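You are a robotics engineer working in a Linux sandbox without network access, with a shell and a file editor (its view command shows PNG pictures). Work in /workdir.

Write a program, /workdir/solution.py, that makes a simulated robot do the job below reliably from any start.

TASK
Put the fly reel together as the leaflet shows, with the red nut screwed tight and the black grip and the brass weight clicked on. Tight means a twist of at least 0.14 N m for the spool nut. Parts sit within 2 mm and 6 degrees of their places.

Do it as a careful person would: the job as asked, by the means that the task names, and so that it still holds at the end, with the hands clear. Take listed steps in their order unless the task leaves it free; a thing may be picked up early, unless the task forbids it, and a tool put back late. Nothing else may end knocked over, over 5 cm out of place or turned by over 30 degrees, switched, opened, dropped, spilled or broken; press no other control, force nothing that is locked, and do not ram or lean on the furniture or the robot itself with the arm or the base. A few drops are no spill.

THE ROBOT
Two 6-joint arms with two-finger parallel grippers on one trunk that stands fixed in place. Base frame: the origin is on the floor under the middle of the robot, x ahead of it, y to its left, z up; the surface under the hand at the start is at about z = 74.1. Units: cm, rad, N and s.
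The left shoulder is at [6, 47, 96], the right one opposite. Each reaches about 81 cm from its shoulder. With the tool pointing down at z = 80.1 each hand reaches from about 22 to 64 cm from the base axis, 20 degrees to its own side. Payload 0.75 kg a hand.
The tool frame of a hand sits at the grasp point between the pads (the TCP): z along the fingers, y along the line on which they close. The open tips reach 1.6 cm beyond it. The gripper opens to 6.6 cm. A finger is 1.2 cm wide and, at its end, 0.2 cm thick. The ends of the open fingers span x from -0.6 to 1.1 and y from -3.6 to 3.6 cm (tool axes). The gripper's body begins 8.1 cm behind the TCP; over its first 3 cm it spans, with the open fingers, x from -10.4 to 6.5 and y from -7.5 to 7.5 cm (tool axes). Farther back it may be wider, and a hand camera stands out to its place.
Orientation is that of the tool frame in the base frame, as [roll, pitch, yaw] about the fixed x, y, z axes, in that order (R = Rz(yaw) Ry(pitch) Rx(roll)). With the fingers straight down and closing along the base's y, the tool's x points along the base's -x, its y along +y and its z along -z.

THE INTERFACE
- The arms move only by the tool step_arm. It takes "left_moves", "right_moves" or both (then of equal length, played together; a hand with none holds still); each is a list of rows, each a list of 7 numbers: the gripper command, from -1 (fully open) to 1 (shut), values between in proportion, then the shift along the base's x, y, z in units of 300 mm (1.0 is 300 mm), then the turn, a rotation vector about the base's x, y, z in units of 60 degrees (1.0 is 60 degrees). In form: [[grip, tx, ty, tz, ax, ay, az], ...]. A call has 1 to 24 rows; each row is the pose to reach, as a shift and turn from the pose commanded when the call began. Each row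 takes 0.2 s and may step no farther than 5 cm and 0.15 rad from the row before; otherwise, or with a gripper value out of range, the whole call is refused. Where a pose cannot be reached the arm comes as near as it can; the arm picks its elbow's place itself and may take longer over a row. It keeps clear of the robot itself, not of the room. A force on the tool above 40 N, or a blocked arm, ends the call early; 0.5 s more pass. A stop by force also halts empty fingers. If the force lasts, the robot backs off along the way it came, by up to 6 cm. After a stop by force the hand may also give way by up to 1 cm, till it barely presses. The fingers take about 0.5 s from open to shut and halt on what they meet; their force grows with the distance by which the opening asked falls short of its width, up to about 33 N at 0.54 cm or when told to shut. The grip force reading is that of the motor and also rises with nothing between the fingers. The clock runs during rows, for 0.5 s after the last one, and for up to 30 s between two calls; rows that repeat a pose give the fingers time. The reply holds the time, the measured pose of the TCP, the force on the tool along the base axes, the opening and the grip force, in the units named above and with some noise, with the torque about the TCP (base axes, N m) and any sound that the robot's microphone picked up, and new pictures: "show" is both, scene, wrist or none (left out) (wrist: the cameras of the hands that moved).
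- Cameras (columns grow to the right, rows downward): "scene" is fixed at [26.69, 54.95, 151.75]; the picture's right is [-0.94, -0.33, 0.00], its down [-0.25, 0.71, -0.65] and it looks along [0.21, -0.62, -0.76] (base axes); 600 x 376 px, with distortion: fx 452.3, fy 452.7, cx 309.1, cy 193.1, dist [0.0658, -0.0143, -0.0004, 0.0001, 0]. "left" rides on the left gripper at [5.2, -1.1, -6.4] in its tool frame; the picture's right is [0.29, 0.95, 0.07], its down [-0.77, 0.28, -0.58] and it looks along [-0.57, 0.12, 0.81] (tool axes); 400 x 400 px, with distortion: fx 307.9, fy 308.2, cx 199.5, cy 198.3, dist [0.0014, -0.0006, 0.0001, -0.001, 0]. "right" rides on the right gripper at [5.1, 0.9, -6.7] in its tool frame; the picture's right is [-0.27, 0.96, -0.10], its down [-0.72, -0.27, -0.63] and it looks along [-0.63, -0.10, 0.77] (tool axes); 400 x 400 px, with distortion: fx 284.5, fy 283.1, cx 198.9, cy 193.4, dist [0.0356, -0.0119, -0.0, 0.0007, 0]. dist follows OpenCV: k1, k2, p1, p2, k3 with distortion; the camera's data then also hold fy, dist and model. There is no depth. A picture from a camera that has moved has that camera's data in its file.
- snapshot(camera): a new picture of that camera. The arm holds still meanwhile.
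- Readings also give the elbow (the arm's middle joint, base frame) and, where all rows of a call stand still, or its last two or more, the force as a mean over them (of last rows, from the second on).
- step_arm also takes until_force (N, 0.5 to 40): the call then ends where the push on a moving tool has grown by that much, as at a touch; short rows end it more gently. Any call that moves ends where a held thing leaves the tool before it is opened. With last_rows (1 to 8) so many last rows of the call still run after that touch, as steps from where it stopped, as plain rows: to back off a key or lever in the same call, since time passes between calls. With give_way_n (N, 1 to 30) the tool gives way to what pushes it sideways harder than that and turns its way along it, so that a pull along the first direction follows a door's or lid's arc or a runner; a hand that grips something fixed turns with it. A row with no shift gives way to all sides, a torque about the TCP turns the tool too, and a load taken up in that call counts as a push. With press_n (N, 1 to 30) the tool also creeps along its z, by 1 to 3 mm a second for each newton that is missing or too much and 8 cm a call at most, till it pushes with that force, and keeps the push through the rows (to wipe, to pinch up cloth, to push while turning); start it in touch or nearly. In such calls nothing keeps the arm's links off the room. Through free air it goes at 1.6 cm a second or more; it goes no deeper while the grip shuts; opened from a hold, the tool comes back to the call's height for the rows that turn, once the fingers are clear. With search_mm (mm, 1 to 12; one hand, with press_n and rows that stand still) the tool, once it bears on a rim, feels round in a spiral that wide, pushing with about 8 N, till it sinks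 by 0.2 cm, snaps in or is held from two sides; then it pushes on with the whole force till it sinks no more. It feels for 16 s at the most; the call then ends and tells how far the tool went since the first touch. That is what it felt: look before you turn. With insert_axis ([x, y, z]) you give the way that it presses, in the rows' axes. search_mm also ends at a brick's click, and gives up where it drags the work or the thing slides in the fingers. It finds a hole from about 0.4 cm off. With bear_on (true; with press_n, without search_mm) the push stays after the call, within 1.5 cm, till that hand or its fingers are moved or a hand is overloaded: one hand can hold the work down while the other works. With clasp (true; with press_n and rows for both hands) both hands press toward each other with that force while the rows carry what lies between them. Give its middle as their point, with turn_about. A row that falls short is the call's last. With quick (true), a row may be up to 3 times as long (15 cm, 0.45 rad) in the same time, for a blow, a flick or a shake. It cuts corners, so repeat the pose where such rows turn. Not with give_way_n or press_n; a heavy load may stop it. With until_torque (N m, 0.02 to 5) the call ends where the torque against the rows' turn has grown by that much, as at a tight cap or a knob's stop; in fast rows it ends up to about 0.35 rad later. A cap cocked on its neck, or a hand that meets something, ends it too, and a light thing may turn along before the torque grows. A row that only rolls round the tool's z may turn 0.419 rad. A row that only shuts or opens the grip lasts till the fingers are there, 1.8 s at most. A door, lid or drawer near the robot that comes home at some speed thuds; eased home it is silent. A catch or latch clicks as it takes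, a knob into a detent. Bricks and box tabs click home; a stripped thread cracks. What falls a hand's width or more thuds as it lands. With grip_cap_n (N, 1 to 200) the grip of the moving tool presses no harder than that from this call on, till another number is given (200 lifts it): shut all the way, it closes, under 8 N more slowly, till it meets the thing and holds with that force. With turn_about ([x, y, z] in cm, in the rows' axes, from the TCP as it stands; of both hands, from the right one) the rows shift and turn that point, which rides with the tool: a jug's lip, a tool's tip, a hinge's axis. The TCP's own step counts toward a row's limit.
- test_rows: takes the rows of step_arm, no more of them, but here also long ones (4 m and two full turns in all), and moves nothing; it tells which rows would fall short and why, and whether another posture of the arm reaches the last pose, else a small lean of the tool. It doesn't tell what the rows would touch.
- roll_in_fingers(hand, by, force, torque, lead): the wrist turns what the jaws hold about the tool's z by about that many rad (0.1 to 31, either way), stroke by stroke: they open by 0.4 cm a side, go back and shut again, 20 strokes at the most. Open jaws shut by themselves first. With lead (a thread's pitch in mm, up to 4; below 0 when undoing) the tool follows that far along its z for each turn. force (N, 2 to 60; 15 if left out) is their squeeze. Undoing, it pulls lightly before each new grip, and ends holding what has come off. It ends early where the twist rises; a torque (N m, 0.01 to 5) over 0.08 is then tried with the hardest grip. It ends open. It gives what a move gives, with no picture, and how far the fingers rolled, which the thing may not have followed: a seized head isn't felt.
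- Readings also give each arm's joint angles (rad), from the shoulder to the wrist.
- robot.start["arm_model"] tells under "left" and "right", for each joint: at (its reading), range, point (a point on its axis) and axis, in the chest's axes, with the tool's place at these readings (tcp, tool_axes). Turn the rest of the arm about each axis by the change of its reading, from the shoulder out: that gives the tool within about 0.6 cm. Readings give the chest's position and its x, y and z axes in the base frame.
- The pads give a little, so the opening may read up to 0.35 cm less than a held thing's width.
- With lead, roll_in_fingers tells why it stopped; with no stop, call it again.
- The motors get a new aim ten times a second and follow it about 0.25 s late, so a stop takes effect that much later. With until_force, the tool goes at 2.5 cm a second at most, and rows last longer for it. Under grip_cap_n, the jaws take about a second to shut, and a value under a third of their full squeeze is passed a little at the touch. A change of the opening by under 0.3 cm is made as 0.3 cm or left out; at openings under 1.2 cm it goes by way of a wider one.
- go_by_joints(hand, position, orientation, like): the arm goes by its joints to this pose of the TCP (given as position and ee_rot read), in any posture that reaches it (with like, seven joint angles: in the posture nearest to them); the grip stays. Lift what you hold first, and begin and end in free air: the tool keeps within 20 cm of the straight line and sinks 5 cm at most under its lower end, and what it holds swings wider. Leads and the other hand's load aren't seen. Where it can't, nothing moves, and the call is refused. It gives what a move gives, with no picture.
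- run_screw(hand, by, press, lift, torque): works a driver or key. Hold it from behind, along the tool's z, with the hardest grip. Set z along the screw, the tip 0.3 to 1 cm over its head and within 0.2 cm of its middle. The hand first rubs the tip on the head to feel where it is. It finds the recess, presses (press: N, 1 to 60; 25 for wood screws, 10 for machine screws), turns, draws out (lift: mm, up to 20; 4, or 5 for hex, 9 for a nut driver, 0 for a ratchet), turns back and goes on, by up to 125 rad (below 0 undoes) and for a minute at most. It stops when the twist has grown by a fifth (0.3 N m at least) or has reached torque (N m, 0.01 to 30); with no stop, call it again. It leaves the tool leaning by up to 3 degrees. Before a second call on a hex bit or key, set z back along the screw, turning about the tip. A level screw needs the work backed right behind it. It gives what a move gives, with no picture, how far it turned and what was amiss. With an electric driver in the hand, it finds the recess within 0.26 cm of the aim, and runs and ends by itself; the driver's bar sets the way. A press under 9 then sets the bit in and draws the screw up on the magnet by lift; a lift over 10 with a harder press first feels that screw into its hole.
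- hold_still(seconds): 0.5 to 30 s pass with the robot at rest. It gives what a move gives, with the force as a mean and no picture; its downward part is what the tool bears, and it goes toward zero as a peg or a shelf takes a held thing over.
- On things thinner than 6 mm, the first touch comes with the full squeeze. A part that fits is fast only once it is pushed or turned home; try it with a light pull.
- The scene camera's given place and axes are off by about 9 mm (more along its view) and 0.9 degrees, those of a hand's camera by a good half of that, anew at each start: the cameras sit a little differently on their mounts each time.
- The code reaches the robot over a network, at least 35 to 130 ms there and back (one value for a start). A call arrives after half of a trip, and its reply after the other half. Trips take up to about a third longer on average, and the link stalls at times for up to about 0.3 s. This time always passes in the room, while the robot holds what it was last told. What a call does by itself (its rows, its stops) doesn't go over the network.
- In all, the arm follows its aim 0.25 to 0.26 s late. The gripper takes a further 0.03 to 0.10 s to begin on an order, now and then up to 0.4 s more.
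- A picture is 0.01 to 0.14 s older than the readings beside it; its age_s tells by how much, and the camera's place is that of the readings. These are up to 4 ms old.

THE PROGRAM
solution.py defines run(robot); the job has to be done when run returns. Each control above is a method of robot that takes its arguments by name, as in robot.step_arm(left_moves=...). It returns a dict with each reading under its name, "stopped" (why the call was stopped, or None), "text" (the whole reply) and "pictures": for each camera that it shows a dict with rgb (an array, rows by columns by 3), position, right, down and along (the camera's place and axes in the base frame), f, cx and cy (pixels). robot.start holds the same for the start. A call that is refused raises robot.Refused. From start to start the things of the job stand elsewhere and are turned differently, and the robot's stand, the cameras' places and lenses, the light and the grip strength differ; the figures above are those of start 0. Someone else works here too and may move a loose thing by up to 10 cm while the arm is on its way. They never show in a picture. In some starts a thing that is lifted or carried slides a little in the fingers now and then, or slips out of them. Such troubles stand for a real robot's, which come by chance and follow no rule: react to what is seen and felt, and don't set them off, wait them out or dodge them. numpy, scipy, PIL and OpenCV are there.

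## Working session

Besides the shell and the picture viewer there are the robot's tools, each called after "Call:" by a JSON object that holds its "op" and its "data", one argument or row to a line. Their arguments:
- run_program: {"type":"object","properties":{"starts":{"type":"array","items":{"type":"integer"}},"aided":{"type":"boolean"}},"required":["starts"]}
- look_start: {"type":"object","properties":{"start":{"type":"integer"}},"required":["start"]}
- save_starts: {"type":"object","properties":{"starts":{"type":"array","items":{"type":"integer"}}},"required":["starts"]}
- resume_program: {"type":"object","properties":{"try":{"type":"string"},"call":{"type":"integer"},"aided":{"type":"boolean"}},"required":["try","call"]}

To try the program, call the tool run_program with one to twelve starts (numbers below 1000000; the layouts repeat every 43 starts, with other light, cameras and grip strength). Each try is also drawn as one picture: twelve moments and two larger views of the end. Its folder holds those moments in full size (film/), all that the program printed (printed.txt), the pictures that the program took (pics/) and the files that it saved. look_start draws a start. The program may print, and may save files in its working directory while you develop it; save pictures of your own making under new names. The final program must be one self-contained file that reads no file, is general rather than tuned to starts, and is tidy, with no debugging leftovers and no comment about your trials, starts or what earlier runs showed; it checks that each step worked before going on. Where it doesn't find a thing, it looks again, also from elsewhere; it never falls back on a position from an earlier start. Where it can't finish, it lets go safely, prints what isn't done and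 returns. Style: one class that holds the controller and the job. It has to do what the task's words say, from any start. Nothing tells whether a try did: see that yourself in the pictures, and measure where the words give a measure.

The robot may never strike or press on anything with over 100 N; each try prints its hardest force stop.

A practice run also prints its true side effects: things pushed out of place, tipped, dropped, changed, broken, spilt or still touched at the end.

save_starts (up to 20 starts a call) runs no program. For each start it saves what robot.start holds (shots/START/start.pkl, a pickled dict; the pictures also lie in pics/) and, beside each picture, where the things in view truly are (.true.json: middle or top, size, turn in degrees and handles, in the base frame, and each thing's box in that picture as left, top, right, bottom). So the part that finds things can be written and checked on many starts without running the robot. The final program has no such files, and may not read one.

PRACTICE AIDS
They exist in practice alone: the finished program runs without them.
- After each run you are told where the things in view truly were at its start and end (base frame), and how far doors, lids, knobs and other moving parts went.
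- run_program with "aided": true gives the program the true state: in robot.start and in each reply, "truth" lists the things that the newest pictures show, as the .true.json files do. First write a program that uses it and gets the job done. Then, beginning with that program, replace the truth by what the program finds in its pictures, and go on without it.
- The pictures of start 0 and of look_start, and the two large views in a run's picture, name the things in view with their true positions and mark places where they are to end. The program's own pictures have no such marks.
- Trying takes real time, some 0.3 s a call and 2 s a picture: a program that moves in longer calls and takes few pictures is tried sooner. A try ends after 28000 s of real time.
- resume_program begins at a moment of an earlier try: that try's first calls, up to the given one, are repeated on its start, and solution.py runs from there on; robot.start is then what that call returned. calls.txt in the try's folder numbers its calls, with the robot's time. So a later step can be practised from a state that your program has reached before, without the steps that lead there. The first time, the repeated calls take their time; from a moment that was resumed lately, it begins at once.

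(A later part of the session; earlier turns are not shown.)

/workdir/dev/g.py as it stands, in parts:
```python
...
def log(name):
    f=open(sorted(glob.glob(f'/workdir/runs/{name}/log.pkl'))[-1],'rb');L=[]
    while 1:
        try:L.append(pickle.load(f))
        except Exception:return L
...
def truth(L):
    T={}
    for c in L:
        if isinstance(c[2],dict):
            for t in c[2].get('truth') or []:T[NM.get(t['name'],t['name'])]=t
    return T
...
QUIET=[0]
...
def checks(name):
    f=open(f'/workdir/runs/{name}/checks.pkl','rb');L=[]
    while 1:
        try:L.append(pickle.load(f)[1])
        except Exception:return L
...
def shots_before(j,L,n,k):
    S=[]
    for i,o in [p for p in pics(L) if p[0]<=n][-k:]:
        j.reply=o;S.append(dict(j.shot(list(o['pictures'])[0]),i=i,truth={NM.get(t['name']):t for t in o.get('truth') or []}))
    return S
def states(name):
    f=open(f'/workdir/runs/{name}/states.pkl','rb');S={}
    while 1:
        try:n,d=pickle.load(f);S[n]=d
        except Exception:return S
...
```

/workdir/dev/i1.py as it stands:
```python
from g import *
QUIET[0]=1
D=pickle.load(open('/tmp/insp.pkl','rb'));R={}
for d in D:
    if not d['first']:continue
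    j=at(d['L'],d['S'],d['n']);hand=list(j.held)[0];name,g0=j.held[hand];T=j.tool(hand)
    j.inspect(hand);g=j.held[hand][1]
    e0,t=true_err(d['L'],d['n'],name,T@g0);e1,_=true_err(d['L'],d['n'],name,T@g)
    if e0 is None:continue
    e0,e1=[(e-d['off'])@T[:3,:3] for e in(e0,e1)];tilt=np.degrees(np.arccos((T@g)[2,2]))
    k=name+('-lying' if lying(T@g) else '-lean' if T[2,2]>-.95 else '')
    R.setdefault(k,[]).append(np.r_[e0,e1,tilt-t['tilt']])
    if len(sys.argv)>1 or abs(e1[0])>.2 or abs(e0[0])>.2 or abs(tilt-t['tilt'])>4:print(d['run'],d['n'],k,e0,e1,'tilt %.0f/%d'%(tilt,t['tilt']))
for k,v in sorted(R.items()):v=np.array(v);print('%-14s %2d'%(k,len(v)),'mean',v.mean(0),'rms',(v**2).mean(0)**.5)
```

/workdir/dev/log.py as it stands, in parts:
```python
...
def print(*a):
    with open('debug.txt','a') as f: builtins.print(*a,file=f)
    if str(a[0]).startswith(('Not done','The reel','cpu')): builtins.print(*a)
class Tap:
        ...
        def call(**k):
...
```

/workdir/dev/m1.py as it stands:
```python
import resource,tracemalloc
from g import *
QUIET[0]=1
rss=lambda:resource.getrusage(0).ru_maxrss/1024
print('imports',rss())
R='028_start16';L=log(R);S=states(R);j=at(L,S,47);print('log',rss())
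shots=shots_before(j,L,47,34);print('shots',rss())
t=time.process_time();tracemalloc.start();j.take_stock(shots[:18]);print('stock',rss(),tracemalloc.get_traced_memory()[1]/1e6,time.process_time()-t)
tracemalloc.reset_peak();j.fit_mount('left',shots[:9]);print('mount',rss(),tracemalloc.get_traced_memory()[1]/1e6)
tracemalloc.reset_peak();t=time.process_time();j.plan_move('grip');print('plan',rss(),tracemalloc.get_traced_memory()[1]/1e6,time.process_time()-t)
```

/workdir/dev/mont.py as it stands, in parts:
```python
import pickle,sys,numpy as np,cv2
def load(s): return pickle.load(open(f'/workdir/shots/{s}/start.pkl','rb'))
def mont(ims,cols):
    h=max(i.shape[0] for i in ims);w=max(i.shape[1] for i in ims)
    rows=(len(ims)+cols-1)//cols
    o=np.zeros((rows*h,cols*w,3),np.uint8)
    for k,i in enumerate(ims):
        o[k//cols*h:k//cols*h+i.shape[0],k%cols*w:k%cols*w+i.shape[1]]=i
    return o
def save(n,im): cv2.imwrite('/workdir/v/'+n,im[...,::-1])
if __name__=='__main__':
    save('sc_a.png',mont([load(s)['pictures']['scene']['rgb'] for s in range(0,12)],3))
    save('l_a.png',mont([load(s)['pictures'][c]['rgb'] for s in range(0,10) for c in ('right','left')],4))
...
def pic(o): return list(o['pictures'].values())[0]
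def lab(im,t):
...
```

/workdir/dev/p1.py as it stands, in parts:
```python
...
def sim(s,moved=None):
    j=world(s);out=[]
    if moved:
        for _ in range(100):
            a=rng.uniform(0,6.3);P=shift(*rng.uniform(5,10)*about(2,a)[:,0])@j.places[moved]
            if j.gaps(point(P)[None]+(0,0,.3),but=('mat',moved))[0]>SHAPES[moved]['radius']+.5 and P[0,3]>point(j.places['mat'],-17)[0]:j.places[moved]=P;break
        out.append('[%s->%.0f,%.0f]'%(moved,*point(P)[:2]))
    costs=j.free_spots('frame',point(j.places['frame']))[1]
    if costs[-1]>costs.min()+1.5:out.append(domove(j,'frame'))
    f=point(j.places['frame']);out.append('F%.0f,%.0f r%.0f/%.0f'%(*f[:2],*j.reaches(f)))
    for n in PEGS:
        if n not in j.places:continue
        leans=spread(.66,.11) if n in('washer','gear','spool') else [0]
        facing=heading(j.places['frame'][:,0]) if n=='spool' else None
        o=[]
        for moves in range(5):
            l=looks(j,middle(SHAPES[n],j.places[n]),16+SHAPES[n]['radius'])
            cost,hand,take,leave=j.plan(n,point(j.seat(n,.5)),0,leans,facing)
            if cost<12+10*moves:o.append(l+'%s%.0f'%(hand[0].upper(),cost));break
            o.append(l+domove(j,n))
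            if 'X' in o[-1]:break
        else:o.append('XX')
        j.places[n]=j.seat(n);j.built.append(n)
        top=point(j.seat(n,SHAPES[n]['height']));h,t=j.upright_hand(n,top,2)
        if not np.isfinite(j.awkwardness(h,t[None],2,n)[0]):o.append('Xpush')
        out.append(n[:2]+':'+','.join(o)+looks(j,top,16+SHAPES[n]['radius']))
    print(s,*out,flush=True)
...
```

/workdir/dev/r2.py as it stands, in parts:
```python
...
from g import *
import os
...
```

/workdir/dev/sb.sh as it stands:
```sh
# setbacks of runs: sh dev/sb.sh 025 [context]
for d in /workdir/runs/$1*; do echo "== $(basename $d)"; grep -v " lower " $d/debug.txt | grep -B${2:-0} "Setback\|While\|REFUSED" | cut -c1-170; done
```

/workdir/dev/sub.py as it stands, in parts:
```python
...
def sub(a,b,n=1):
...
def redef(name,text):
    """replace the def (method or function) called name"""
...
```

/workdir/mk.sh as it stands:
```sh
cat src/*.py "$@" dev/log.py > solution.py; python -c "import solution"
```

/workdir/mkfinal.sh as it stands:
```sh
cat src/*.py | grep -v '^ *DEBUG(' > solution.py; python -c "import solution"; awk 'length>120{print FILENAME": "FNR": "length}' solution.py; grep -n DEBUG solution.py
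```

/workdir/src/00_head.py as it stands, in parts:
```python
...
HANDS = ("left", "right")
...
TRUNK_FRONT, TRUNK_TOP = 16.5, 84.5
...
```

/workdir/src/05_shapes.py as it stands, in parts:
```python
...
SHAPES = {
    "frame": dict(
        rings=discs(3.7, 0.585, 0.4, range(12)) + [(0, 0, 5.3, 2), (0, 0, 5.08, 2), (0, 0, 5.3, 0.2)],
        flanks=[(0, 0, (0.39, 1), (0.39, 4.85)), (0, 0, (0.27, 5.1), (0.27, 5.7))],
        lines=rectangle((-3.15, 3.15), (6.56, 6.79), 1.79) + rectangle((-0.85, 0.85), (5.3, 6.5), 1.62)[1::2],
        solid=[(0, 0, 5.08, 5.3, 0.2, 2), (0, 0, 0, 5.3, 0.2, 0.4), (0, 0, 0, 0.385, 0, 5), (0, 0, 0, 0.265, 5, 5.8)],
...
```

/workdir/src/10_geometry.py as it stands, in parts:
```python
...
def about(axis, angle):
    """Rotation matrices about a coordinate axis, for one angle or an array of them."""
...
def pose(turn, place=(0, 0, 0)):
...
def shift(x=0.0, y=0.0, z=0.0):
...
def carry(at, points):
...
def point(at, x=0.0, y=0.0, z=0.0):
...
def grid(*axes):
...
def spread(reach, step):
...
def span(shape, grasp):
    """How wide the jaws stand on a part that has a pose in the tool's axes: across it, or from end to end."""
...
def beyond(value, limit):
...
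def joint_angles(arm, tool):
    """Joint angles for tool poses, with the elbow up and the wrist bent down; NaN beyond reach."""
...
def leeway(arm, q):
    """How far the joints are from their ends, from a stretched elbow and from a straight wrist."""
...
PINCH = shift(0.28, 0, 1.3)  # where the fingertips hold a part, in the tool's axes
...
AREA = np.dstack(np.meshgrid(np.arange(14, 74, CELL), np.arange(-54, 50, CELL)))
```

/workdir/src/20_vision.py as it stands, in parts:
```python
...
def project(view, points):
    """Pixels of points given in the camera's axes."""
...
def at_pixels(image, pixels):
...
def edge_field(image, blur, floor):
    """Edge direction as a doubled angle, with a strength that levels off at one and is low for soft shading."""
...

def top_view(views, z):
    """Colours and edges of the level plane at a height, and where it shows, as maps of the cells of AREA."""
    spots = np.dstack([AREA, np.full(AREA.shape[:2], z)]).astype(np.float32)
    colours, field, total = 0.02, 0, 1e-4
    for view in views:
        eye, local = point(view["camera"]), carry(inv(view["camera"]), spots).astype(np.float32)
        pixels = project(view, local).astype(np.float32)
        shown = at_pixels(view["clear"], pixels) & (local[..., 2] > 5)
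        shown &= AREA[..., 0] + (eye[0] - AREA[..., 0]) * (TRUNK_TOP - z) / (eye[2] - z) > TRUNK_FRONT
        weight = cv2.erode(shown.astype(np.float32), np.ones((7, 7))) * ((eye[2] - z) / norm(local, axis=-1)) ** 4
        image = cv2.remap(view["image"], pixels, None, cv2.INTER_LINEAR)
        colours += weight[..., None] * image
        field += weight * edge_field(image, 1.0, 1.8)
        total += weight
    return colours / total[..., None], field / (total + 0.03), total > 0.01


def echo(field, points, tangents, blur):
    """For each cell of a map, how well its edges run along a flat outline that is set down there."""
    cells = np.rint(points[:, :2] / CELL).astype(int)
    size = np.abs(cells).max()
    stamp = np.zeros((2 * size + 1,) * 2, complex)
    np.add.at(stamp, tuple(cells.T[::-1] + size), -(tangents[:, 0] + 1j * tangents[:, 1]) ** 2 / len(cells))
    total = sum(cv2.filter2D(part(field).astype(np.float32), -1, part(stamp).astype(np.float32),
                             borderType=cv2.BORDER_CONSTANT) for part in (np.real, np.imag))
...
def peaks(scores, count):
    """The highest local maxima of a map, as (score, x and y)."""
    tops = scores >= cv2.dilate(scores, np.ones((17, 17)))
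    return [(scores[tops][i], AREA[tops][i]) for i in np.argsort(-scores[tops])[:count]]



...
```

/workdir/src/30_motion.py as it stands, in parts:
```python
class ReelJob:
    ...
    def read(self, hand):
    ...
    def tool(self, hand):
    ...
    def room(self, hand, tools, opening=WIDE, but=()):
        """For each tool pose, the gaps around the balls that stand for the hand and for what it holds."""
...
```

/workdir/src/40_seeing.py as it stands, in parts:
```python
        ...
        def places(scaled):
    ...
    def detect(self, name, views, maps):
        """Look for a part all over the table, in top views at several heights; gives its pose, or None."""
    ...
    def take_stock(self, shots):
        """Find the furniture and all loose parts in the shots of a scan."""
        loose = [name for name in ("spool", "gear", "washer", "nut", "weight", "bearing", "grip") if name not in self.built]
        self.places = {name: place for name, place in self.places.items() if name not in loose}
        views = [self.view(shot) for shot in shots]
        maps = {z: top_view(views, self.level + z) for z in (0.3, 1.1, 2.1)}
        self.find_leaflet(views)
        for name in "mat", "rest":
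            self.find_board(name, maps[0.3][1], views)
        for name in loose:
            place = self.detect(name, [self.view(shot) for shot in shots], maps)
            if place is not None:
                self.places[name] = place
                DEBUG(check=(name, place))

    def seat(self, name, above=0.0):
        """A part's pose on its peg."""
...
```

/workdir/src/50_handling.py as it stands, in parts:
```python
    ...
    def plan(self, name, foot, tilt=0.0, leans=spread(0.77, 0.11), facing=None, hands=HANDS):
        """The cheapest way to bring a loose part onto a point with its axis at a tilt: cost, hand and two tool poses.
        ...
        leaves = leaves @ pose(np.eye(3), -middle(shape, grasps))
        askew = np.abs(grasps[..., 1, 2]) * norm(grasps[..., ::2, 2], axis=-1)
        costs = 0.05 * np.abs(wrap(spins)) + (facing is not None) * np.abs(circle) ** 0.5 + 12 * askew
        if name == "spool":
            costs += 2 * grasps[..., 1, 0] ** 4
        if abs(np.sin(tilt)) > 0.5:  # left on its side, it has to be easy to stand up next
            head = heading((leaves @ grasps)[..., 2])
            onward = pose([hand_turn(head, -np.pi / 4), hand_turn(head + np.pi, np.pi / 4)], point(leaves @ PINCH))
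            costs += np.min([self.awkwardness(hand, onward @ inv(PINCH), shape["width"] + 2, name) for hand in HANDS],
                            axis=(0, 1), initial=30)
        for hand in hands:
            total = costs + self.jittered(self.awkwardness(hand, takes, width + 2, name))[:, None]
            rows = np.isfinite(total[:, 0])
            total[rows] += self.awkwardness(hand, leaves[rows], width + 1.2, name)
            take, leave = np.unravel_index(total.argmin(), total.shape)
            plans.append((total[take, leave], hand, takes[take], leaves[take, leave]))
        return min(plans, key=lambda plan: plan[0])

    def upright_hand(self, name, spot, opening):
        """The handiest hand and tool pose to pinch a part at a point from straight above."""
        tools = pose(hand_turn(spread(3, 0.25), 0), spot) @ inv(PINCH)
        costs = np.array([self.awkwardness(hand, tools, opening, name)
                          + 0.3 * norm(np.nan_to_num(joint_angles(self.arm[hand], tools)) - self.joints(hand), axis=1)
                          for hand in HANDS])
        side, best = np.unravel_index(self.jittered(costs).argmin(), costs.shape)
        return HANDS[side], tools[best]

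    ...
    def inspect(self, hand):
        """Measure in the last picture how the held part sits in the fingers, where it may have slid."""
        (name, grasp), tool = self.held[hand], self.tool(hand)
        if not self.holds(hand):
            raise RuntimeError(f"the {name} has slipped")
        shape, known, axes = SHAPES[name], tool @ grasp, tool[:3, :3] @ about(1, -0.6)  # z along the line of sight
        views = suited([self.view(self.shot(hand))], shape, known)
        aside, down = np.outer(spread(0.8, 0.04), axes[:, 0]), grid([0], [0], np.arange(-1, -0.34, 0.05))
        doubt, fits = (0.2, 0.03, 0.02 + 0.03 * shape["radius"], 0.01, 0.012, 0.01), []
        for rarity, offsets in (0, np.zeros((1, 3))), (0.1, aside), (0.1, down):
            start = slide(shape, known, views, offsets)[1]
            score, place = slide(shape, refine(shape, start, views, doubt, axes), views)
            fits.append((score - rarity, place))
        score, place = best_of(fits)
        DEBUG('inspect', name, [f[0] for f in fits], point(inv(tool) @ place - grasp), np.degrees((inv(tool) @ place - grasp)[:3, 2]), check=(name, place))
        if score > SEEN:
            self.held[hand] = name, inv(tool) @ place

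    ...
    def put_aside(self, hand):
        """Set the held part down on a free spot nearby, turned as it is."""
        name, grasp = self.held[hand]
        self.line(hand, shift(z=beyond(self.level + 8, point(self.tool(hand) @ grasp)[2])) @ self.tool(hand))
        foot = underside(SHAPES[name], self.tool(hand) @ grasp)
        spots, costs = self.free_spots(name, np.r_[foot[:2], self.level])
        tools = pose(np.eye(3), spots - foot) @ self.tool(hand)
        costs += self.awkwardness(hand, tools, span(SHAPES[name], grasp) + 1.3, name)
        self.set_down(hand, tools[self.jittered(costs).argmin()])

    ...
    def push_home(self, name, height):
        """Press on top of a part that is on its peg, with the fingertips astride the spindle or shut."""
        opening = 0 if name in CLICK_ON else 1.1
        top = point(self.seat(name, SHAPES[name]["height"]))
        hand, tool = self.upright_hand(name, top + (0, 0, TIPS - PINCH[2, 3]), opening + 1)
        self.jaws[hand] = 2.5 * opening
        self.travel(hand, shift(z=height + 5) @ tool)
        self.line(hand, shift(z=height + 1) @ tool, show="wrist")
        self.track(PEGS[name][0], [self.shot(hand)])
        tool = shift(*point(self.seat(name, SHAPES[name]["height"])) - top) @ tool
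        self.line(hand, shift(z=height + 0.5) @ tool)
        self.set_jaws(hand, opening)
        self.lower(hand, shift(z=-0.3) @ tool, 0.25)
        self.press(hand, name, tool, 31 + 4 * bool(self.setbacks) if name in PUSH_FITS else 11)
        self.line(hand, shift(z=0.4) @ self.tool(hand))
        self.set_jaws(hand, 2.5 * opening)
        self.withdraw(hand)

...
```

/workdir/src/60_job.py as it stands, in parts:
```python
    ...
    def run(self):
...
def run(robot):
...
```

```bash
cd /workdir/dev; cat > f5.py <<'E'
from sub import *
sub('''        doubt, fits = (0.2, 0.03, 0.02 + 0.03 * shape["radius"], 0.01, 0.012, 0.01), []
        for rarity, offsets in (0, np.zeros((1, 3))), (0.1, aside), (0.1, down):''','''        anyhow = grid(spread(0.9, 0.05), [0], spread(0.8, 0.08)) @ tool[:3, :3].T
        doubt, fits = (0.2, 0.03, 0.02 + 0.03 * shape["radius"], 0.01, 0.012, 0.01), []
        for rarity, offsets in (0, np.zeros((1, 3))), (0.1, aside), (0.1, down), (0.3 / shape["radius"], anyhow):''')
redef('awkwardness','''
    def awkwardness(self, hand, tools, name, width, slack=2.0):
        """What it costs to take or leave a part at tool poses: little leeway, little room, much lean."""
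        arm, costs = self.arm[hand], np.full(tools.shape[:-2], np.inf)
        free = np.min([leeway(arm, joint_angles(arm, at))
                       for at in (tools, tools @ shift(z=-6), shift(z=8) @ tools)], axis=0)
        slant = np.arccos(np.clip(-tools[..., 2, 2], -1, 1))
        good = (free > 0.06) & (slant < 0.85)
        gaps = np.minimum(*(self.room(hand, tools[good], width + more, but=("mat", name)) for more in (0, slack)))
        small = set(self.places) - {"trunk", "leaflet"} | {name}
        body = self.room(hand, np.array([tools[good], tools[good] @ shift(z=-6)]), width, but=small).min((0, -1))
        costs[good] = (4 * beyond(0.35, free[good]) + 1.5 * slant[good] + (beyond(1, gaps) ** 2).sum(-1)
                       + 30 * beyond(0, gaps.min(-1)) + beyond(1.5, body) ** 2 + 30 * beyond(0.3, body))
        return costs
''')
sub('''onward @ inv(PINCH), shape["width"] + 2, name)''','''onward @ inv(PINCH), name, shape["width"])''')
sub('''takes, width + 2, name)''','''takes, name, width)''')
sub('''leaves[rows], width + 1.2, name)''','''leaves[rows], name, width, 1.3)''')
sub('''self.awkwardness(hand, tools, opening, name)''','''self.awkwardness(hand, tools, name, opening, 1)''')
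sub('''TIPS - PINCH[2, 3]), opening + 1)''','''TIPS - PINCH[2, 3]), opening)''')
sub('''self.awkwardness(hand, tools, span(SHAPES[name], grasp) + 1.3, name)''','''self.awkwardness(hand, tools, name, span(SHAPES[name], grasp), 1.3)''')
E
python f5.py; python i1.py > /tmp/i_new2.txt; diff /tmp/i_new.txt /tmp/i_new2.txt | grep '^>'; sed -i 's/j.awkwardness(h,t\[None\],2,n)/j.awkwardness(h,t[None],n,1,1)/' p1.py; cat > r5.py <<'E'
from g import *
QUIET[0]=1
for R in ['028_start%d'%s for s in(4,12,17,6,8,9,11,13,15,32,38)]:
  L=log(R);S=states(R)
  for c in checks(R):
    if c['what']==['locate'] and c['name'] in('washer','gear'):
        name=c['name'];j=at(L,S,c['n']);j.places[name]=c['place']
        i=[i for i in range(c['n'],len(L)) if 'grasp' in L[i][3]][0];hand=[k for k in L[i][1] if k.endswith('moves')][0][:-6]
        cost,h,take,leave=j.plan(name,point(j.seat(name,.5)),0,spread(.66,.11))
        j.reply=L[i][2];T=j.tool(hand);w=SHAPES[name]['width']
        ang=lambda T:np.degrees(np.arccos(abs(T[:3,1]@j.places['rest'][:3,0])))
        print(R,name,'old ang %.0f gap %.2f'%(ang(T),j.room(hand,T,w,but=('mat',name)).min()),'new %.1f %s ang %.0f gap %.2f'%(cost,h,ang(take),j.room(h,take,w,but=('mat',name)).min()),point(inv(j.places['rest'])@c['place']))
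E
python r5.py
```

```text
> 028_start12 71 washer [-0.41  0.06  0.2 ] [0.08 0.07 0.02] tilt 0/0
> 028_start4 76 washer-lean [ 0.81 -0.03 -0.28] [-0.14 -0.    0.09] tilt 1/1
> washer         19 mean [-0.02  0.   -0.02  0.01  0.   -0.03  0.05] rms [0.12 0.05 0.09 0.05 0.05 0.06 0.48]
> washer-lean     5 mean [ 0.29 -0.01 -0.33  0.15 -0.01 -0.16 -1.82] rms [0.46 0.04 0.42 0.32 0.03 0.25 2.95]
028_start4 washer old ang 42 gap -0.03 new 7.6 right ang 57 gap 0.45 [-6.63  0.14  1.43]
028_start4 washer old ang 33 gap 2.56 new 2.7 right ang 33 gap 2.50 [  0.44 -27.56  -0.13]
028_start4 gear old ang 42 gap -0.06 new 14.8 right ang 42 gap -0.19 [-0.06  0.45  1.63]
028_start12 washer old ang 88 gap 0.76 new 3.6 right ang 88 gap 0.80 [-6.56 -0.36  1.66]
028_start12 gear old ang 62 gap 0.44 new 4.4 right ang 77 gap 0.61 [ 0.08 -0.06  1.75]
028_start17 washer old ang 85 gap 0.75 new 3.4 left ang 85 gap 0.75 [6.58 0.23 1.61]
028_start17 gear old ang 50 gap 0.04 new 3.0 left ang 85 gap 0.72 [ 0.1  -0.01  1.63]
028_start6 washer old ang 84 gap 0.36 new 5.4 left ang 81 gap 0.46 [-6.87  0.07  1.36]
028_start6 gear old ang 54 gap 0.23 new 4.9 left ang 84 gap 0.49 [-0.16 -0.07  1.37]
028_start8 washer old ang 90 gap 0.59 new 4.3 left ang 90 gap 0.60 [-6.57  0.21  1.51]
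028_start8 gear old ang 60 gap 0.22 new 3.8 left ang 90 gap 0.65 [-0.08 -0.09  1.59]
028_start9 washer old ang 88 gap 0.42 new 3.4 left ang 73 gap 0.57 [-7.    0.04  1.42]
028_start9 gear old ang 88 gap 0.42 new 4.2 left ang 88 gap 0.34 [0.03 0.4  1.46]
028_start11 washer old ang 87 gap 0.34 new 3.6 left ang 71 gap 0.51 [-6.52  0.02  1.36]
028_start11 gear old ang 64 gap 0.37 new 2.7 left ang 86 gap 0.69 [0.   0.03 1.51]
028_start13 washer old ang 90 gap 0.49 new 5.4 left ang 75 gap 0.55 [6.82 0.19 1.48]
028_start13 gear old ang 60 gap -0.02 new 5.3 left ang 90 gap 0.53 [-0.12 -0.22  1.52]
028_start15 washer old ang 84 gap 0.71 new 3.2 left ang 69 gap 0.82 [6.85 0.09 1.67]
028_start15 gear old ang 54 gap 0.10 new 2.8 left ang 84 gap 0.62 [-0.25 -0.09  1.59]
028_start32 washer old ang 51 gap 0.12 new 5.0 right ang 66 gap 0.48 [-6.4   0.15  1.39]
028_start32 gear old ang 51 gap 0.28 new 5.5 right ang 81 gap 0.63 [0.03 0.03 1.55]
028_start38 washer old ang 85 gap 0.38 new inf left ang 85 gap 0.32 [-7.1  -0.08  1.3 ]
028_start38 washer old ang 80 gap 3.12 new 3.5 right ang 80 gap 2.90 [ -7.43 -21.6   -0.26]
028_start38 gear old ang 70 gap 0.47 new inf left ang 85 gap 0.46 [-0.18  0.    1.41]
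028_start38 gear old ang 80 gap 2.16 new 3.2 right ang 80 gap 2.05 [ -8.15 -22.94  -0.24]
```

```bash
cd /workdir/dev; cat > f6.py <<'E'
from sub import *
sub('30 * beyond(0, gaps.min(-1))','30 * beyond(0.1, gaps.min(-1))')
redef('top_view','''
def top_view(views, z):
    """Colours and edges of the level plane at a height, and where it shows, as maps of the cells of AREA."""
    def cast(view, cells):
        eye, local = point(view["camera"]), carry(inv(view["camera"]), np.insert(cells, 2, z, axis=2))
        pixels = project(view, local.astype(np.float32)).astype(np.float32)
        shown = at_pixels(view["clear"], pixels) & (local[..., 2] > 5)
        shown &= cells[..., 0] + (eye[0] - cells[..., 0]) * (TRUNK_TOP - z) / (eye[2] - z) > TRUNK_FRONT
        return pixels, shown, ((eye[2] - z) / norm(local, axis=-1)) ** 4

    size = AREA.shape[:2]
    colours, field, total = np.full((*size, 3), 0.02, np.float32), np.zeros(size, np.complex64), np.full(size, 1e-4, np.float32)
    for view in views:
        extent = np.nonzero(cast(view, AREA[::8, ::8])[1])
        if len(extent[0]):
            part = tuple(slice(max(8 * cells.min() - 16, 0), 8 * cells.max() + 16) for cells in extent)
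            pixels, shown, weight = cast(view, AREA[part])
            weight *= cv2.erode(shown.astype(np.float32), np.ones((7, 7)))
            image = cv2.remap(view["image"], pixels, None, cv2.INTER_LINEAR)
            colours[part] += weight[..., None] * image
            field[part] += weight * edge_field(image, 1.0, 1.8)
            total[part] += weight
    return colours / total[..., None], field / (total + 0.03), total > 0.01
''')
sub('''    colours, field, total = np.full((*size, 3), 0.02, np.float32), np.zeros(size, np.complex64), np.full(size, 1e-4, np.float32)
''','''    colours, total = np.full((*size, 3), 0.02, np.float32), np.full(size, 1e-4, np.float32)
    field = np.zeros(size, np.complex64)
''')
sub('''            place = self.detect(name, [self.view(shot) for shot in shots], maps)
            if place is not None:
                self.places[name] = place''','''            place = self.detect(name, views, maps)
            if place is not None:
                self.places[name] = place
                for view in views:
                    view["around"].append((SHAPES[name], place))''')
sub('''    return [(scores[tops][i], AREA[tops][i]) for i in np.argsort(-scores[tops])[:count]]

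''','''    best = np.argsort(-scores[tops])[:count]
    return list(zip(scores[tops][best], AREA[tops][best]))
''')
E
python f6.py; sed -i 's/^QUIET\[0\]=1/QUIET[0]=0/' m1.py; python m1.py; python -c "
from g import *
import cProfile,pstats
QUIET[0]=1
R='028_start16';L=log(R);S=states(R);j=at(L,S,47);shots=shots_before(j,L,47,34)
cProfile.run('j.take_stock(shots[:18])','/tmp/p');pstats.Stats('/tmp/p').sort_stats('cumtime').print_stats(14)" | tail -19 | cut -c1-130
```

```text
imports 102.1796875
log 116.6015625
shots 242.70703125
   leaflet 218 262
   mat 0.38
   rest 0.57
   spool [[0.71, 0.78, 47.51, -24.92, 77.18, 1.0]]
  
   gear [[0.72, 0.84, 42.17, 20.32, 76.95, 1.0]]
  
   washer [[0.58, 0.81, 35.34, 20.97, 76.78, 1.0], [0.46, 0.81, 35.34, 20.97, 76.77, 1.0]]
  
   nut [[0.74, 0.51, 32.58, -9.49, 75.71, 1.0]]
  
   weight [[0.68, 0.68, 57.21, -12.04, 75.68, 1.0]]
  
   bearing [[0.49, 0.49, 32.57, -5.83, 75.62, 1.0], [0.4, 0.48, 32.64, -5.82, 75.75, 1.0], [0.32, 0.35, 54.78, 1.02, 76.03, 0.01]]
  
   grip [[0.47, 0.55, 54.84, 0.58, 75.79, 0.07], [0.38, 0.55, 54.84, 0.58, 75.79, 0.07], [0.28, 0.21, 67.18, 27.23, 75.52, 0.07]]
  
stock 327.50390625 83.651253 32.861366382
mount 327.50390625 31.306254
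plan 327.50390625 41.659598 17.093024856
   List reduced from 311 to 14 due to restriction <14>

   ncalls  tottime  percall  cumtime  percall filename:lineno(function)
        1    0.000    0.000   17.441   17.441 {built-in method builtins.exec}
        1    0.001    0.001   17.441   17.441 <string>:1(<module>)
        1    0.003    0.003   17.440   17.440 /workdir/solution.py:1028(take_stock)
19177/12649    0.008    0.000    8.615    0.001 {built-in method builtins.max}
        7    0.020    0.003    8.362    1.195 /workdir/solution.py:996(detect)
     2709    0.073    0.000    6.527    0.002 {built-in method builtins.sum}
        2    0.000    0.000    6.425    3.212 /workdir/solution.py:973(find_board)
      115    0.016    0.000    6.390    0.056 /workdir/solution.py:587(echo)
       12    0.001    0.000    6.238    0.520 /workdir/solution.py:983(examine)
      102    0.007    0.000    6.125    0.060 /workdir/solution.py:977(<genexpr>)
      345    0.007    0.000    6.108    0.018 /workdir/solution.py:593(<genexpr>)
       25    0.003    0.000    6.092    0.244 /workdir/solution.py:489(match)
      230    5.994    0.026    5.994    0.026 {filter2D}
     2427    0.183    0.000    4.430    0.002 /workdir/solution.py:419(trace)
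```

```bash
cd /workdir; sh mk.sh
```

```text
(no output)
```

Call:
{"op": "run_program", "data": {
  "starts": [16,18,19,20,21,23,24,26,27,29],
  "aided": true
}}

```text
start 16: the program ran to its end; ended at 1211 s after 612 calls; force stops 0; side effects: none; picture: runs/029_start16/film.png
truly, at the start (base frame, cm): reel frame middle [46.0, 3.6, 78.0], turned -87.0 degrees; cork washer middle [35.3, 21.2, 76.8], turned -90.0 degrees; click gear middle [42.1, 20.5, 76.8], turned -94.0 degrees; ball bearing middle [32.7, -5.7, 75.7], turned -34.0 degrees; line spool middle [47.7, -24.7, 77.1], turned -116.0 degrees; spool nut middle [32.6, -9.3, 75.8], turned -128.0 degrees; crank grip middle [54.8, 0.8, 75.9], turned 166.0 degrees; counterweight middle [57.3, -11.8, 75.7], turned 45.0 degrees; washer rest middle [41.9, 20.6, 75.8], turned 83.0 degrees; rubber work mat middle [44.8, 3.5, 74.9], turned -87.0 degrees
truly, at the end (base frame, cm): reel frame middle [38.1, 6.3, 78.0], turned -93.0 degrees; line spool middle [37.3, 6.3, 78.5], turned -93.0 degrees; spool nut middle [37.3, 6.3, 80.8], turned -10.0 degrees; crank grip middle [37.1, 2.8, 80.3], turned -95.0 degrees; counterweight middle [37.5, 9.9, 79.4], turned 89.0 degrees; washer rest middle [41.9, 20.6, 75.8], turned 83.0 degrees
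The reel is put together.
cpu 129 calls 612

start 18: the program ran to its end; ended at 1048 s after 506 calls; force stops 0; side effects: none; picture: runs/029_start18/film.png
truly, at the start (base frame, cm): reel frame middle [42.9, -13.1, 76.6], turned -92.0 degrees; cork washer middle [36.3, 4.8, 75.4], turned -102.0 degrees; click gear middle [42.4, 3.7, 75.4], turned -91.0 degrees; ball bearing middle [49.6, 11.4, 74.3], turned -83.0 degrees; line spool middle [46.8, -36.6, 75.8], turned -15.0 degrees; spool nut middle [29.9, -26.6, 74.4], turned -20.0 degrees; crank grip middle [36.5, -20.7, 74.5], turned 158.0 degrees; counterweight middle [29.9, -11.5, 74.3], turned -166.0 degrees; washer rest middle [42.4, 3.7, 74.4], turned 82.0 degrees; rubber work mat middle [41.7, -13.1, 73.5], turned -92.0 degrees
truly, at the end (base frame, cm): reel frame middle [39.6, -8.4, 76.6], turned -95.0 degrees; cork washer middle [38.9, -8.4, 74.3], turned -103.0 degrees; click gear middle [38.8, -8.4, 74.7], turned -136.0 degrees; ball bearing middle [38.8, -8.4, 75.6], turned -87.0 degrees; rubber work mat middle [41.7, -13.1, 73.5], turned -92.0 degrees; fly reel leaflet middle [74.2, -23.7, 86.7], turned -111.0 degrees
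The reel is put together.
cpu 106 calls 506

start 19: the program ran to its end; ended at 1134 s after 549 calls; force stops 0; side effects: none; picture: runs/029_start19/film.png
truly, at the start (base frame, cm): reel frame middle [43.0, 3.6, 77.3], turned -82.0 degrees; cork washer middle [45.9, 23.5, 76.1], turned 86.0 degrees; click gear middle [39.4, 24.1, 76.1], turned -100.0 degrees; ball bearing middle [41.2, 18.0, 75.0], turned -6.0 degrees; line spool middle [37.1, -25.1, 76.4], turned -100.0 degrees; spool nut middle [52.8, 5.3, 75.1], turned -126.0 degrees; crank grip middle [31.4, -8.9, 75.2], turned -140.0 degrees; counterweight middle [41.8, -11.4, 75.0], turned -95.0 degrees; rubber work mat middle [41.7, 3.4, 74.2], turned -82.0 degrees; washer rest middle [39.4, 24.1, 75.1], turned -95.0 degrees
truly, at the end (base frame, cm): reel frame middle [35.1, 3.4, 77.3], turned -87.0 degrees; line spool middle [34.4, 3.3, 77.8], turned -85.0 degrees; spool nut middle [34.3, 3.4, 80.1], turned 151.0 degrees; crank grip middle [34.7, -0.2, 79.6], turned -178.0 degrees; counterweight middle [34.0, 6.9, 78.7], turned -97.0 degrees; washer rest middle [39.4, 24.1, 75.1], turned -95.0 degrees
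The reel is put together.
cpu 144 calls 549

start 20: the program ran to its end; ended at 1114 s after 549 calls; force stops 0; side effects: none; picture: runs/029_start20/film.png
truly, at the start (base frame, cm): reel frame middle [42.6, -4.7, 76.5], turned -92.0 degrees; cork washer middle [36.9, 13.8, 75.3], turned -104.0 degrees; click gear middle [44.2, 12.9, 75.4], turned -94.0 degrees; ball bearing middle [50.6, 6.2, 74.2], turned 2.0 degrees; line spool middle [46.6, -26.7, 75.7], turned -13.0 degrees; spool nut middle [38.3, -28.6, 74.3], turned 96.0 degrees; crank grip middle [29.2, -30.9, 74.4], turned -68.0 degrees; counterweight middle [57.7, -7.0, 73.9], turned 110.0 degrees; rubber work mat middle [41.3, -4.7, 73.5], turned -92.0 degrees; washer rest middle [43.9, 13.0, 74.4], turned 85.0 degrees; fly reel leaflet middle [71.8, -4.1, 86.6], turned -91.0 degrees
truly, at the end (base frame, cm): reel frame middle [35.2, -4.5, 76.5], turned -96.0 degrees; cork washer middle [34.5, -4.5, 74.2], turned -122.0 degrees; click gear middle [34.5, -4.5, 74.7], turned -127.0 degrees; ball bearing middle [34.5, -4.5, 75.5], turned -4.0 degrees; line spool middle [34.6, -4.5, 77.1], turned -96.0 degrees; spool nut middle [34.5, -4.4, 79.4], turned 169.0 degrees; crank grip middle [34.2, -8.0, 78.9], turned -61.0 degrees; counterweight middle [34.9, -0.9, 78.0], turned 89.0 degrees; washer rest middle [43.9, 13.0, 74.4], turned 85.0 degrees
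The reel is put together.
cpu 107 calls 549

start 21: the program ran to its end; ended at 1082 s after 536 calls; force stops 0; side effects: none; picture: runs/029_start21/film.png
truly, at the start (base frame, cm): reel frame middle [49.3, -4.3, 77.5], turned -87.0 degrees; cork washer middle [41.5, 16.4, 76.3], turned -100.0 degrees; click gear middle [47.5, 15.6, 76.4], turned 115.0 degrees; ball bearing middle [36.5, 19.1, 75.2], turned 147.0 degrees; line spool middle [56.8, -20.8, 76.7], turned 177.0 degrees; spool nut middle [33.6, -38.1, 75.0], turned -80.0 degrees; crank grip middle [45.2, -23.1, 75.4], turned -134.0 degrees; counterweight middle [51.3, -34.5, 74.9], turned -174.0 degrees; washer rest middle [48.0, 15.8, 75.4], turned 85.0 degrees; rubber work mat middle [48.0, -4.4, 74.5], turned -87.0 degrees
truly, at the end (base frame, cm): reel frame middle [44.4, -13.5, 77.5], turned -93.0 degrees; cork washer middle [43.7, -13.5, 75.2], turned -162.0 degrees; click gear middle [43.6, -13.5, 75.6], turned 62.0 degrees; ball bearing middle [43.7, -13.5, 76.5], turned 94.0 degrees; line spool middle [43.6, -13.5, 78.1], turned -93.0 degrees; spool nut middle [43.6, -13.5, 80.4], turned 87.0 degrees; crank grip middle [43.4, -17.1, 79.8], turned 159.0 degrees; counterweight middle [43.8, -9.9, 79.0], turned -177.0 degrees; washer rest middle [48.0, 15.8, 75.4], turned 85.0 degrees
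The reel is put together.
cpu 108 calls 536

start 23: the program ran to its end; ended at 1000 s after 478 calls; force stops 0; side effects: none; picture: runs/029_start23/film.png
truly, at the start (base frame, cm): reel frame middle [40.1, -12.9, 78.2], turned -100.0 degrees; cork washer middle [48.0, 2.1, 76.9], turned 81.0 degrees; click gear middle [42.0, 4.1, 77.0], turned -128.0 degrees; ball bearing middle [45.5, 11.3, 75.8], turned 166.0 degrees; line spool middle [38.0, -39.8, 77.3], turned -24.0 degrees; spool nut middle [27.7, -16.0, 75.9], turned 160.0 degrees; crank grip middle [25.7, -25.2, 76.1], turned 96.0 degrees; counterweight middle [26.4, -36.4, 75.8], turned -8.0 degrees; washer rest middle [42.0, 4.6, 76.0], turned -112.0 degrees; rubber work mat middle [38.9, -12.6, 75.1], turned -100.0 degrees; fly reel leaflet middle [65.3, -26.3, 88.2], turned -92.0 degrees
truly, at the end (base frame, cm): reel frame middle [40.1, -13.7, 78.2], turned -111.0 degrees; ball bearing middle [39.4, -13.5, 77.1], turned 165.0 degrees; line spool middle [39.4, -13.4, 78.7], turned -110.0 degrees; spool nut middle [39.4, -13.5, 81.0], turned -58.0 degrees; crank grip middle [38.2, -16.8, 80.4], turned -45.0 degrees; fly reel leaflet middle [65.3, -26.3, 88.2], turned -92.0 degrees; rubber work mat middle [38.9, -12.6, 75.1], turned -100.0 degrees; washer rest middle [42.0, 4.5, 76.0], turned -112.0 degrees
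The reel is put together.
cpu 97 calls 478

start 24: the program ran to its end; ended at 992 s after 481 calls; force stops 0; side effects: none; picture: runs/029_start24/film.png
truly, at the start (base frame, cm): reel frame middle [41.8, 11.3, 78.0], turned -103.0 degrees; cork washer middle [39.8, 29.6, 76.8], turned -95.0 degrees; click gear middle [46.7, 28.6, 76.8], turned 82.0 degrees; ball bearing middle [38.9, 38.9, 75.7], turned -116.0 degrees; line spool middle [40.8, -6.7, 77.2], turned -85.0 degrees; spool nut middle [26.2, -3.9, 75.8], turned 114.0 degrees; crank grip middle [48.7, -6.2, 75.9], turned 154.0 degrees; counterweight middle [29.5, 7.5, 75.7], turned -81.0 degrees; washer rest middle [46.2, 28.6, 75.8], turned 85.0 degrees; rubber work mat middle [40.5, 11.6, 74.9], turned -103.0 degrees; fly reel leaflet middle [71.5, -2.9, 88.0], turned -103.0 degrees
truly, at the end (base frame, cm): reel frame middle [42.0, 11.2, 78.0], turned -104.0 degrees; line spool middle [41.3, 11.4, 78.5], turned -104.0 degrees; spool nut middle [41.2, 11.4, 80.8], turned 41.0 degrees; crank grip middle [40.4, 7.9, 80.3], turned -35.0 degrees; counterweight middle [42.2, 14.9, 79.4], turned -143.0 degrees; washer rest middle [46.2, 28.6, 75.8], turned 85.0 degrees; camp lantern middle [44.1, -74.3, 98.2], turned -107.0 degrees; rubber work mat middle [40.5, 11.6, 74.9], turned -103.0 degrees
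The reel is put together.
cpu 123 calls 481

start 26: the program ran to its end; ended at 968 s after 478 calls; force stops 0; side effects: none; picture: runs/029_start26/film.png
truly, at the start (base frame, cm): reel frame middle [40.2, -9.2, 76.8], turned -89.0 degrees; cork washer middle [46.4, 5.7, 75.5], turned -138.0 degrees; click gear middle [40.5, 7.8, 75.6], turned 71.0 degrees; ball bearing middle [55.3, -9.7, 74.1], turned -140.0 degrees; line spool middle [45.0, -26.1, 75.9], turned 144.0 degrees; spool nut middle [27.2, -8.5, 74.5], turned 104.0 degrees; crank grip middle [30.5, 1.9, 74.7], turned 76.0 degrees; counterweight middle [34.5, -24.3, 74.4], turned 47.0 degrees; washer rest middle [40.3, 8.0, 74.6], turned -107.0 degrees; rubber work mat middle [38.9, -9.2, 73.7], turned -89.0 degrees; fly reel leaflet middle [72.4, -12.1, 86.8], turned -86.0 degrees
truly, at the end (base frame, cm): reel frame middle [40.3, -9.5, 76.8], turned -97.0 degrees; cork washer middle [39.6, -9.5, 74.4], turned -176.0 degrees; click gear middle [39.6, -9.4, 74.9], turned 16.0 degrees; ball bearing middle [39.6, -9.4, 75.7], turned -164.0 degrees; line spool middle [39.6, -9.4, 77.3], turned -98.0 degrees; spool nut middle [39.6, -9.4, 79.6], turned -147.0 degrees; crank grip middle [39.0, -13.0, 79.0], turned -81.0 degrees; counterweight middle [40.1, -5.9, 78.2], turned 63.0 degrees; rubber work mat middle [38.9, -9.2, 73.7], turned -89.0 degrees; washer rest middle [40.3, 8.0, 74.6], turned -107.0 degrees
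The reel is put together.
cpu 102 calls 478

start 27: the program ran to its end; ended at 1166 s after 564 calls; force stops 0; side effects: none; picture: runs/029_start27/film.png
truly, at the start (base frame, cm): reel frame middle [44.6, 7.2, 77.5], turned -96.0 degrees; cork washer middle [40.1, 29.2, 76.3], turned 68.0 degrees; click gear middle [46.7, 28.3, 76.4], turned 69.0 degrees; ball bearing middle [56.3, 9.0, 75.2], turned -28.0 degrees; line spool middle [44.7, -12.5, 76.7], turned 54.0 degrees; spool nut middle [31.6, 16.7, 75.3], turned -79.0 degrees; crank grip middle [31.0, -14.1, 75.5], turned -146.0 degrees; counterweight middle [61.7, -3.8, 74.9], turned -103.0 degrees; rubber work mat middle [43.4, 7.3, 74.5], turned -96.0 degrees; washer rest middle [46.5, 28.7, 75.4], turned 86.0 degrees
truly, at the end (base frame, cm): reel frame middle [37.1, 4.8, 77.5], turned -100.0 degrees; line spool middle [36.3, 4.9, 78.1], turned -100.0 degrees; spool nut middle [36.4, 4.9, 80.4], turned 20.0 degrees; crank grip middle [35.7, 1.3, 79.8], turned -127.0 degrees; counterweight middle [37.0, 8.4, 79.0], turned -4.0 degrees; washer rest middle [46.5, 28.7, 75.4], turned 86.0 degrees; camp lantern middle [51.8, -80.0, 97.7], turned -104.0 degrees; rubber work mat middle [43.4, 7.3, 74.5], turned -96.0 degrees
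The reel is put together.
cpu 135 calls 564

start 29: the program ran to its end; ended at 1072 s after 529 calls; force stops 0; side effects: none; picture: runs/029_start29/film.png
truly, at the start (base frame, cm): reel frame middle [45.1, -11.2, 77.6], turned -102.0 degrees; cork washer middle [42.7, 10.3, 76.4], turned -139.0 degrees; click gear middle [49.3, 8.6, 76.4], turned 89.0 degrees; ball bearing middle [52.1, 0.6, 75.3], turned -150.0 degrees; line spool middle [45.1, -34.8, 76.8], turned 31.0 degrees; spool nut middle [37.2, -42.2, 75.1], turned -16.0 degrees; crank grip middle [28.6, -27.5, 75.5], turned -88.0 degrees; counterweight middle [50.5, -30.9, 75.3], turned 177.0 degrees; washer rest middle [49.1, 8.2, 75.4], turned 70.0 degrees; rubber work mat middle [43.8, -10.9, 74.5], turned -102.0 degrees; fly reel leaflet middle [72.4, -29.0, 87.7], turned -101.0 degrees
truly, at the end (base frame, cm): reel frame middle [38.1, -7.1, 77.6], turned -94.0 degrees; ball bearing middle [37.4, -7.0, 76.6], turned -150.0 degrees; line spool middle [37.4, -7.1, 78.2], turned -94.0 degrees; spool nut middle [37.4, -7.0, 80.4], turned 143.0 degrees; crank grip middle [37.1, -10.6, 79.9], turned -122.0 degrees; counterweight middle [37.6, -3.4, 79.0], turned 172.0 degrees; fly reel leaflet middle [72.4, -29.0, 87.7], turned -101.0 degrees; rubber work mat middle [43.8, -10.9, 74.5], turned -102.0 degrees; washer rest middle [49.1, 8.2, 75.4], turned 70.0 degrees
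The reel is put together.
cpu 106 calls 529
```

```bash
cd /workdir/dev; cat > vd.py <<'E'
# verdict of aided runs from the last truth
from g import *
for d in sorted(sum([glob.glob('/workdir/runs/%s*/states.pkl'%p) for p in sys.argv[1:]],[])):
    R=d.split('/')[-2];L=log(R);T=truth(L);D=open(f'/workdir/runs/{R}/debug.txt').read()
    if len(L)<100:continue
    f=T['frame'];F=pose(about(2,np.radians(f['yaw'])),f['centre'])@shift(0,-.75,0)
    want=dict(washer=(0,-2.33),gear=(0,-1.88),bearing=(0,-1.03),spool=(0,.55),nut=(0,2.85),grip=(3.6,2.27),weight=(-3.6,1.45))
    e={n:norm(point(inv(F),*T[n]['centre'])-(x,0,z)) for n,(x,z) in want.items()}
    M=[c[2][[k for k in c[1] if k.endswith('moves')][0][:-6]+'_moment'][2] for c in L if 'stroke' in c[3] and isinstance(c[2],dict)]
    Fm=max(norm(c[2][h+'_contact_force']) for c in L if isinstance(c[2],dict) and 'left_contact_force' in c[2] for h in HANDS)
    heard=[l.split('heard:')[1].strip(" ']\n") for l in D.split('\n') if 'heard' in l]
    print(R,' '.join('%s%.2f/%d'%(n[:2],e[n],T[n]['tilt']) for n in want),'yaw%d'%(T['spool']['yaw']-f['yaw']),'Mz run %.2f last'%np.median(M),np.sort(M)[-3:],'F%.0f'%Fm,heard,'setbacks',D.count('Setback'))
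E
python vd.py 028 029; sh sb.sh 029 1; python r4.py 029
```

```text
028_start11 wa0.07/0 ge0.10/0 be0.07/1 sp0.08/1 nu0.08/0 gr0.11/1 we0.13/1 yaw1 Mz run 0.07 last [0.21 0.3  0.35] F30 ['snap', 'snap'] setbacks 0
028_start12 wa0.11/0 ge0.06/0 be0.11/1 sp0.08/1 nu0.16/0 gr0.08/1 we0.12/1 yaw1 Mz run 0.09 last [0.21 0.23 0.23] F26 ['snap', 'snap'] setbacks 4
028_start13 wa0.08/0 ge0.07/0 be0.07/1 sp0.09/1 nu0.09/0 gr0.05/1 we0.08/1 yaw0 Mz run 0.06 last [0.27 0.29 0.3 ] F30 ['snap', 'snap'] setbacks 1
028_start15 wa0.12/0 ge0.11/0 be0.12/1 sp0.07/1 nu0.07/0 gr0.09/1 we0.07/1 yaw-1 Mz run 0.10 last [0.21 0.22 0.24] F30 ['snap', 'snap'] setbacks 0
028_start17 wa0.09/0 ge0.05/0 be0.09/1 sp0.07/1 nu0.08/0 gr0.11/1 we0.06/1 yaw0 Mz run 0.09 last [0.24 0.32 0.4 ] F29 ['snap', 'snap'] setbacks 0
028_start32 wa0.11/0 ge0.06/0 be0.09/0 sp0.08/0 nu0.08/0 gr0.08/0 we0.09/0 yaw0 Mz run 0.10 last [0.23 0.29 0.33] F33 ['snap', 'snap'] setbacks 1
028_start38 wa0.09/0 ge0.08/0 be0.10/0 sp0.09/0 nu0.09/0 gr0.10/0 we0.10/0 yaw0 Mz run 0.06 last [0.25 0.25 0.27] F31 ['snap', 'snap'] setbacks 1
028_start4 wa0.10/0 ge0.06/0 be0.10/1 sp0.11/1 nu0.08/0 gr0.08/1 we0.15/1 yaw1 Mz run 0.07 last [0.16 0.29 0.36] F30 ['snap', 'snap'] setbacks 1
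028_start6 wa0.11/0 ge0.07/0 be0.09/0 sp0.08/0 nu0.08/0 gr0.08/0 we0.08/0 yaw-1 Mz run 0.10 last [0.28 0.29 0.29] F34 ['snap', 'snap'] setbacks 0
028_start8 wa0.04/0 ge0.03/0 be0.07/0 sp0.10/0 nu0.06/0 gr0.08/0 we0.07/0 yaw0 Mz run 0.11 last [0.17 0.31 0.35] F34 ['snap', 'snap'] setbacks 0
028_start9 wa0.06/0 ge0.06/0 be0.06/0 sp0.07/0 nu0.07/0 gr0.03/0 we0.10/0 yaw1 Mz run 0.07 last [0.27 0.28 0.29] F30 ['snap', 'snap'] setbacks 0
029_start16 wa0.10/0 ge0.07/0 be0.10/1 sp0.08/1 nu0.08/0 gr0.09/1 we0.07/1 yaw0 Mz run 0.11 last [0.27 0.32 0.32] F32 ['snap', 'snap'] setbacks 0
029_start18 wa0.09/0 ge0.09/0 be0.09/1 sp0.08/1 nu0.10/0 gr0.05/1 we0.15/1 yaw-2 Mz run 0.05 last [0.15 0.3  0.35] F31 ['snap', 'snap'] setbacks 0
029_start19 wa0.10/0 ge0.08/0 be0.11/1 sp0.09/1 nu0.08/0 gr0.17/1 we0.18/1 yaw2 Mz run 0.07 last [0.22 0.25 0.28] F28 ['snap', 'snap'] setbacks 1
029_start20 wa0.10/0 ge0.12/0 be0.10/1 sp0.17/1 nu0.07/0 gr0.18/1 we0.10/1 yaw0 Mz run 0.07 last [0.25 0.3  0.42] F31 ['snap', 'snap'] setbacks 3
029_start21 wa0.07/0 ge0.07/0 be0.07/1 sp0.08/1 nu0.08/0 gr0.08/1 we0.07/1 yaw0 Mz run 0.06 last [0.21 0.22 0.23] F33 ['snap', 'snap'] setbacks 0
029_start23 wa0.08/0 ge0.04/0 be0.10/1 sp0.06/1 nu0.09/0 gr0.11/1 we0.06/1 yaw1 Mz run 0.08 last [0.16 0.41 0.46] F31 ['snap', 'snap'] setbacks 0
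029_start24 wa0.11/0 ge0.09/0 be0.13/1 sp0.06/1 nu0.09/0 gr0.03/1 we0.08/1 yaw0 Mz run 0.04 last [0.13 0.39 0.45] F34 ['snap', 'snap'] setbacks 0
029_start26 wa0.12/0 ge0.05/0 be0.08/1 sp0.07/1 nu0.07/0 gr0.14/1 we0.13/1 yaw-1 Mz run 0.05 last [0.2  0.37 0.37] F29 ['snap', 'snap'] setbacks 0
029_start27 wa0.07/0 ge0.05/0 be0.07/0 sp0.08/0 nu0.07/0 gr0.10/0 we0.09/0 yaw0 Mz run 0.08 last [0.16 0.29 0.37] F31 ['snap', 'snap'] setbacks 0
029_start29 wa0.07/0 ge0.07/0 be0.07/1 sp0.09/1 nu0.08/0 gr0.05/1 we0.08/1 yaw0 Mz run 0.06 last [0.25 0.32 0.34] F29 ['snap', 'snap'] setbacks 1
== 029_start16
== 029_start18
== 029_start19
136 track bearing 0.04 [1.] [ 0.67  0.72 -0.  ] | TRUE bearing [ 4.9   1.73 -0.22] tilt 0/0
Setback: the bearing is not where it was.
== 029_start20
478 track weight 0.29 [1. 1.] [ 0.08  0.17 -0.  ] | TRUE weight [0.03 1.09 0.84] tilt 1/0
Setback: the weight is not where it was.
--
491 grasp weight 0.00 22.20
Setback: the fingers missed the weight.
--
503 grasp weight 0.00 22.10
Setback: the fingers missed the weight.
== 029_start21
== 029_start23
== 029_start24
== 029_start26
== 029_start27
== 029_start29
70 pick [0.14 0.13 0.46]
Setback: something keeps the fingers from the frame.
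029_start16 spool 211[ 0. -0.  0.]3 w3.01 gx-0.3| 212[-0.  0.  0.]3 w3.01 gx-0.3| 213[-0.1 -0.2  0.3]2 w2.98 gx-0.2|
029_start20 491 not held 0.0
029_start20 503 not held 0.0
029_start21 gear 118[-0.1 -0.1  0. ]0 w3.43 gx0.6| 119[-0.1 -0.1  0.1]1 w3.43 gx0.6| 120[ 0.  -0.4 -0. ]0 w3.43 gx0.6|
029_start27 weight 505[ 0.  -0.1 -0.1]0 w1.29 gx-0.6| 506[ 0.  -0.1 -0.1]0 w1.29 gx-0.6| 507[ 0.1 -0.  -0. ]51 w1.29 gx0.1| 508[ 0.2 -0.2 -0. ]59 w1.29 gx0.3| 509[-0.2 -0.4 -0.1]16 w1.29 gx-0.5| 510[-0.4 -0.2 -0.1]1 w1.29 gx-0.6|
029_start29 spool 245[ 0.  -0.  -0.1]0 w2.98 gx-0.0| 246[ 0.1 -0.  -0.1]0 w2.98 gx-0.0| 247[0.  0.3 0.1]0 w2.98 gx0.0| 248[0.1 0.3 0. ]0 w2.98 gx0.0|
```

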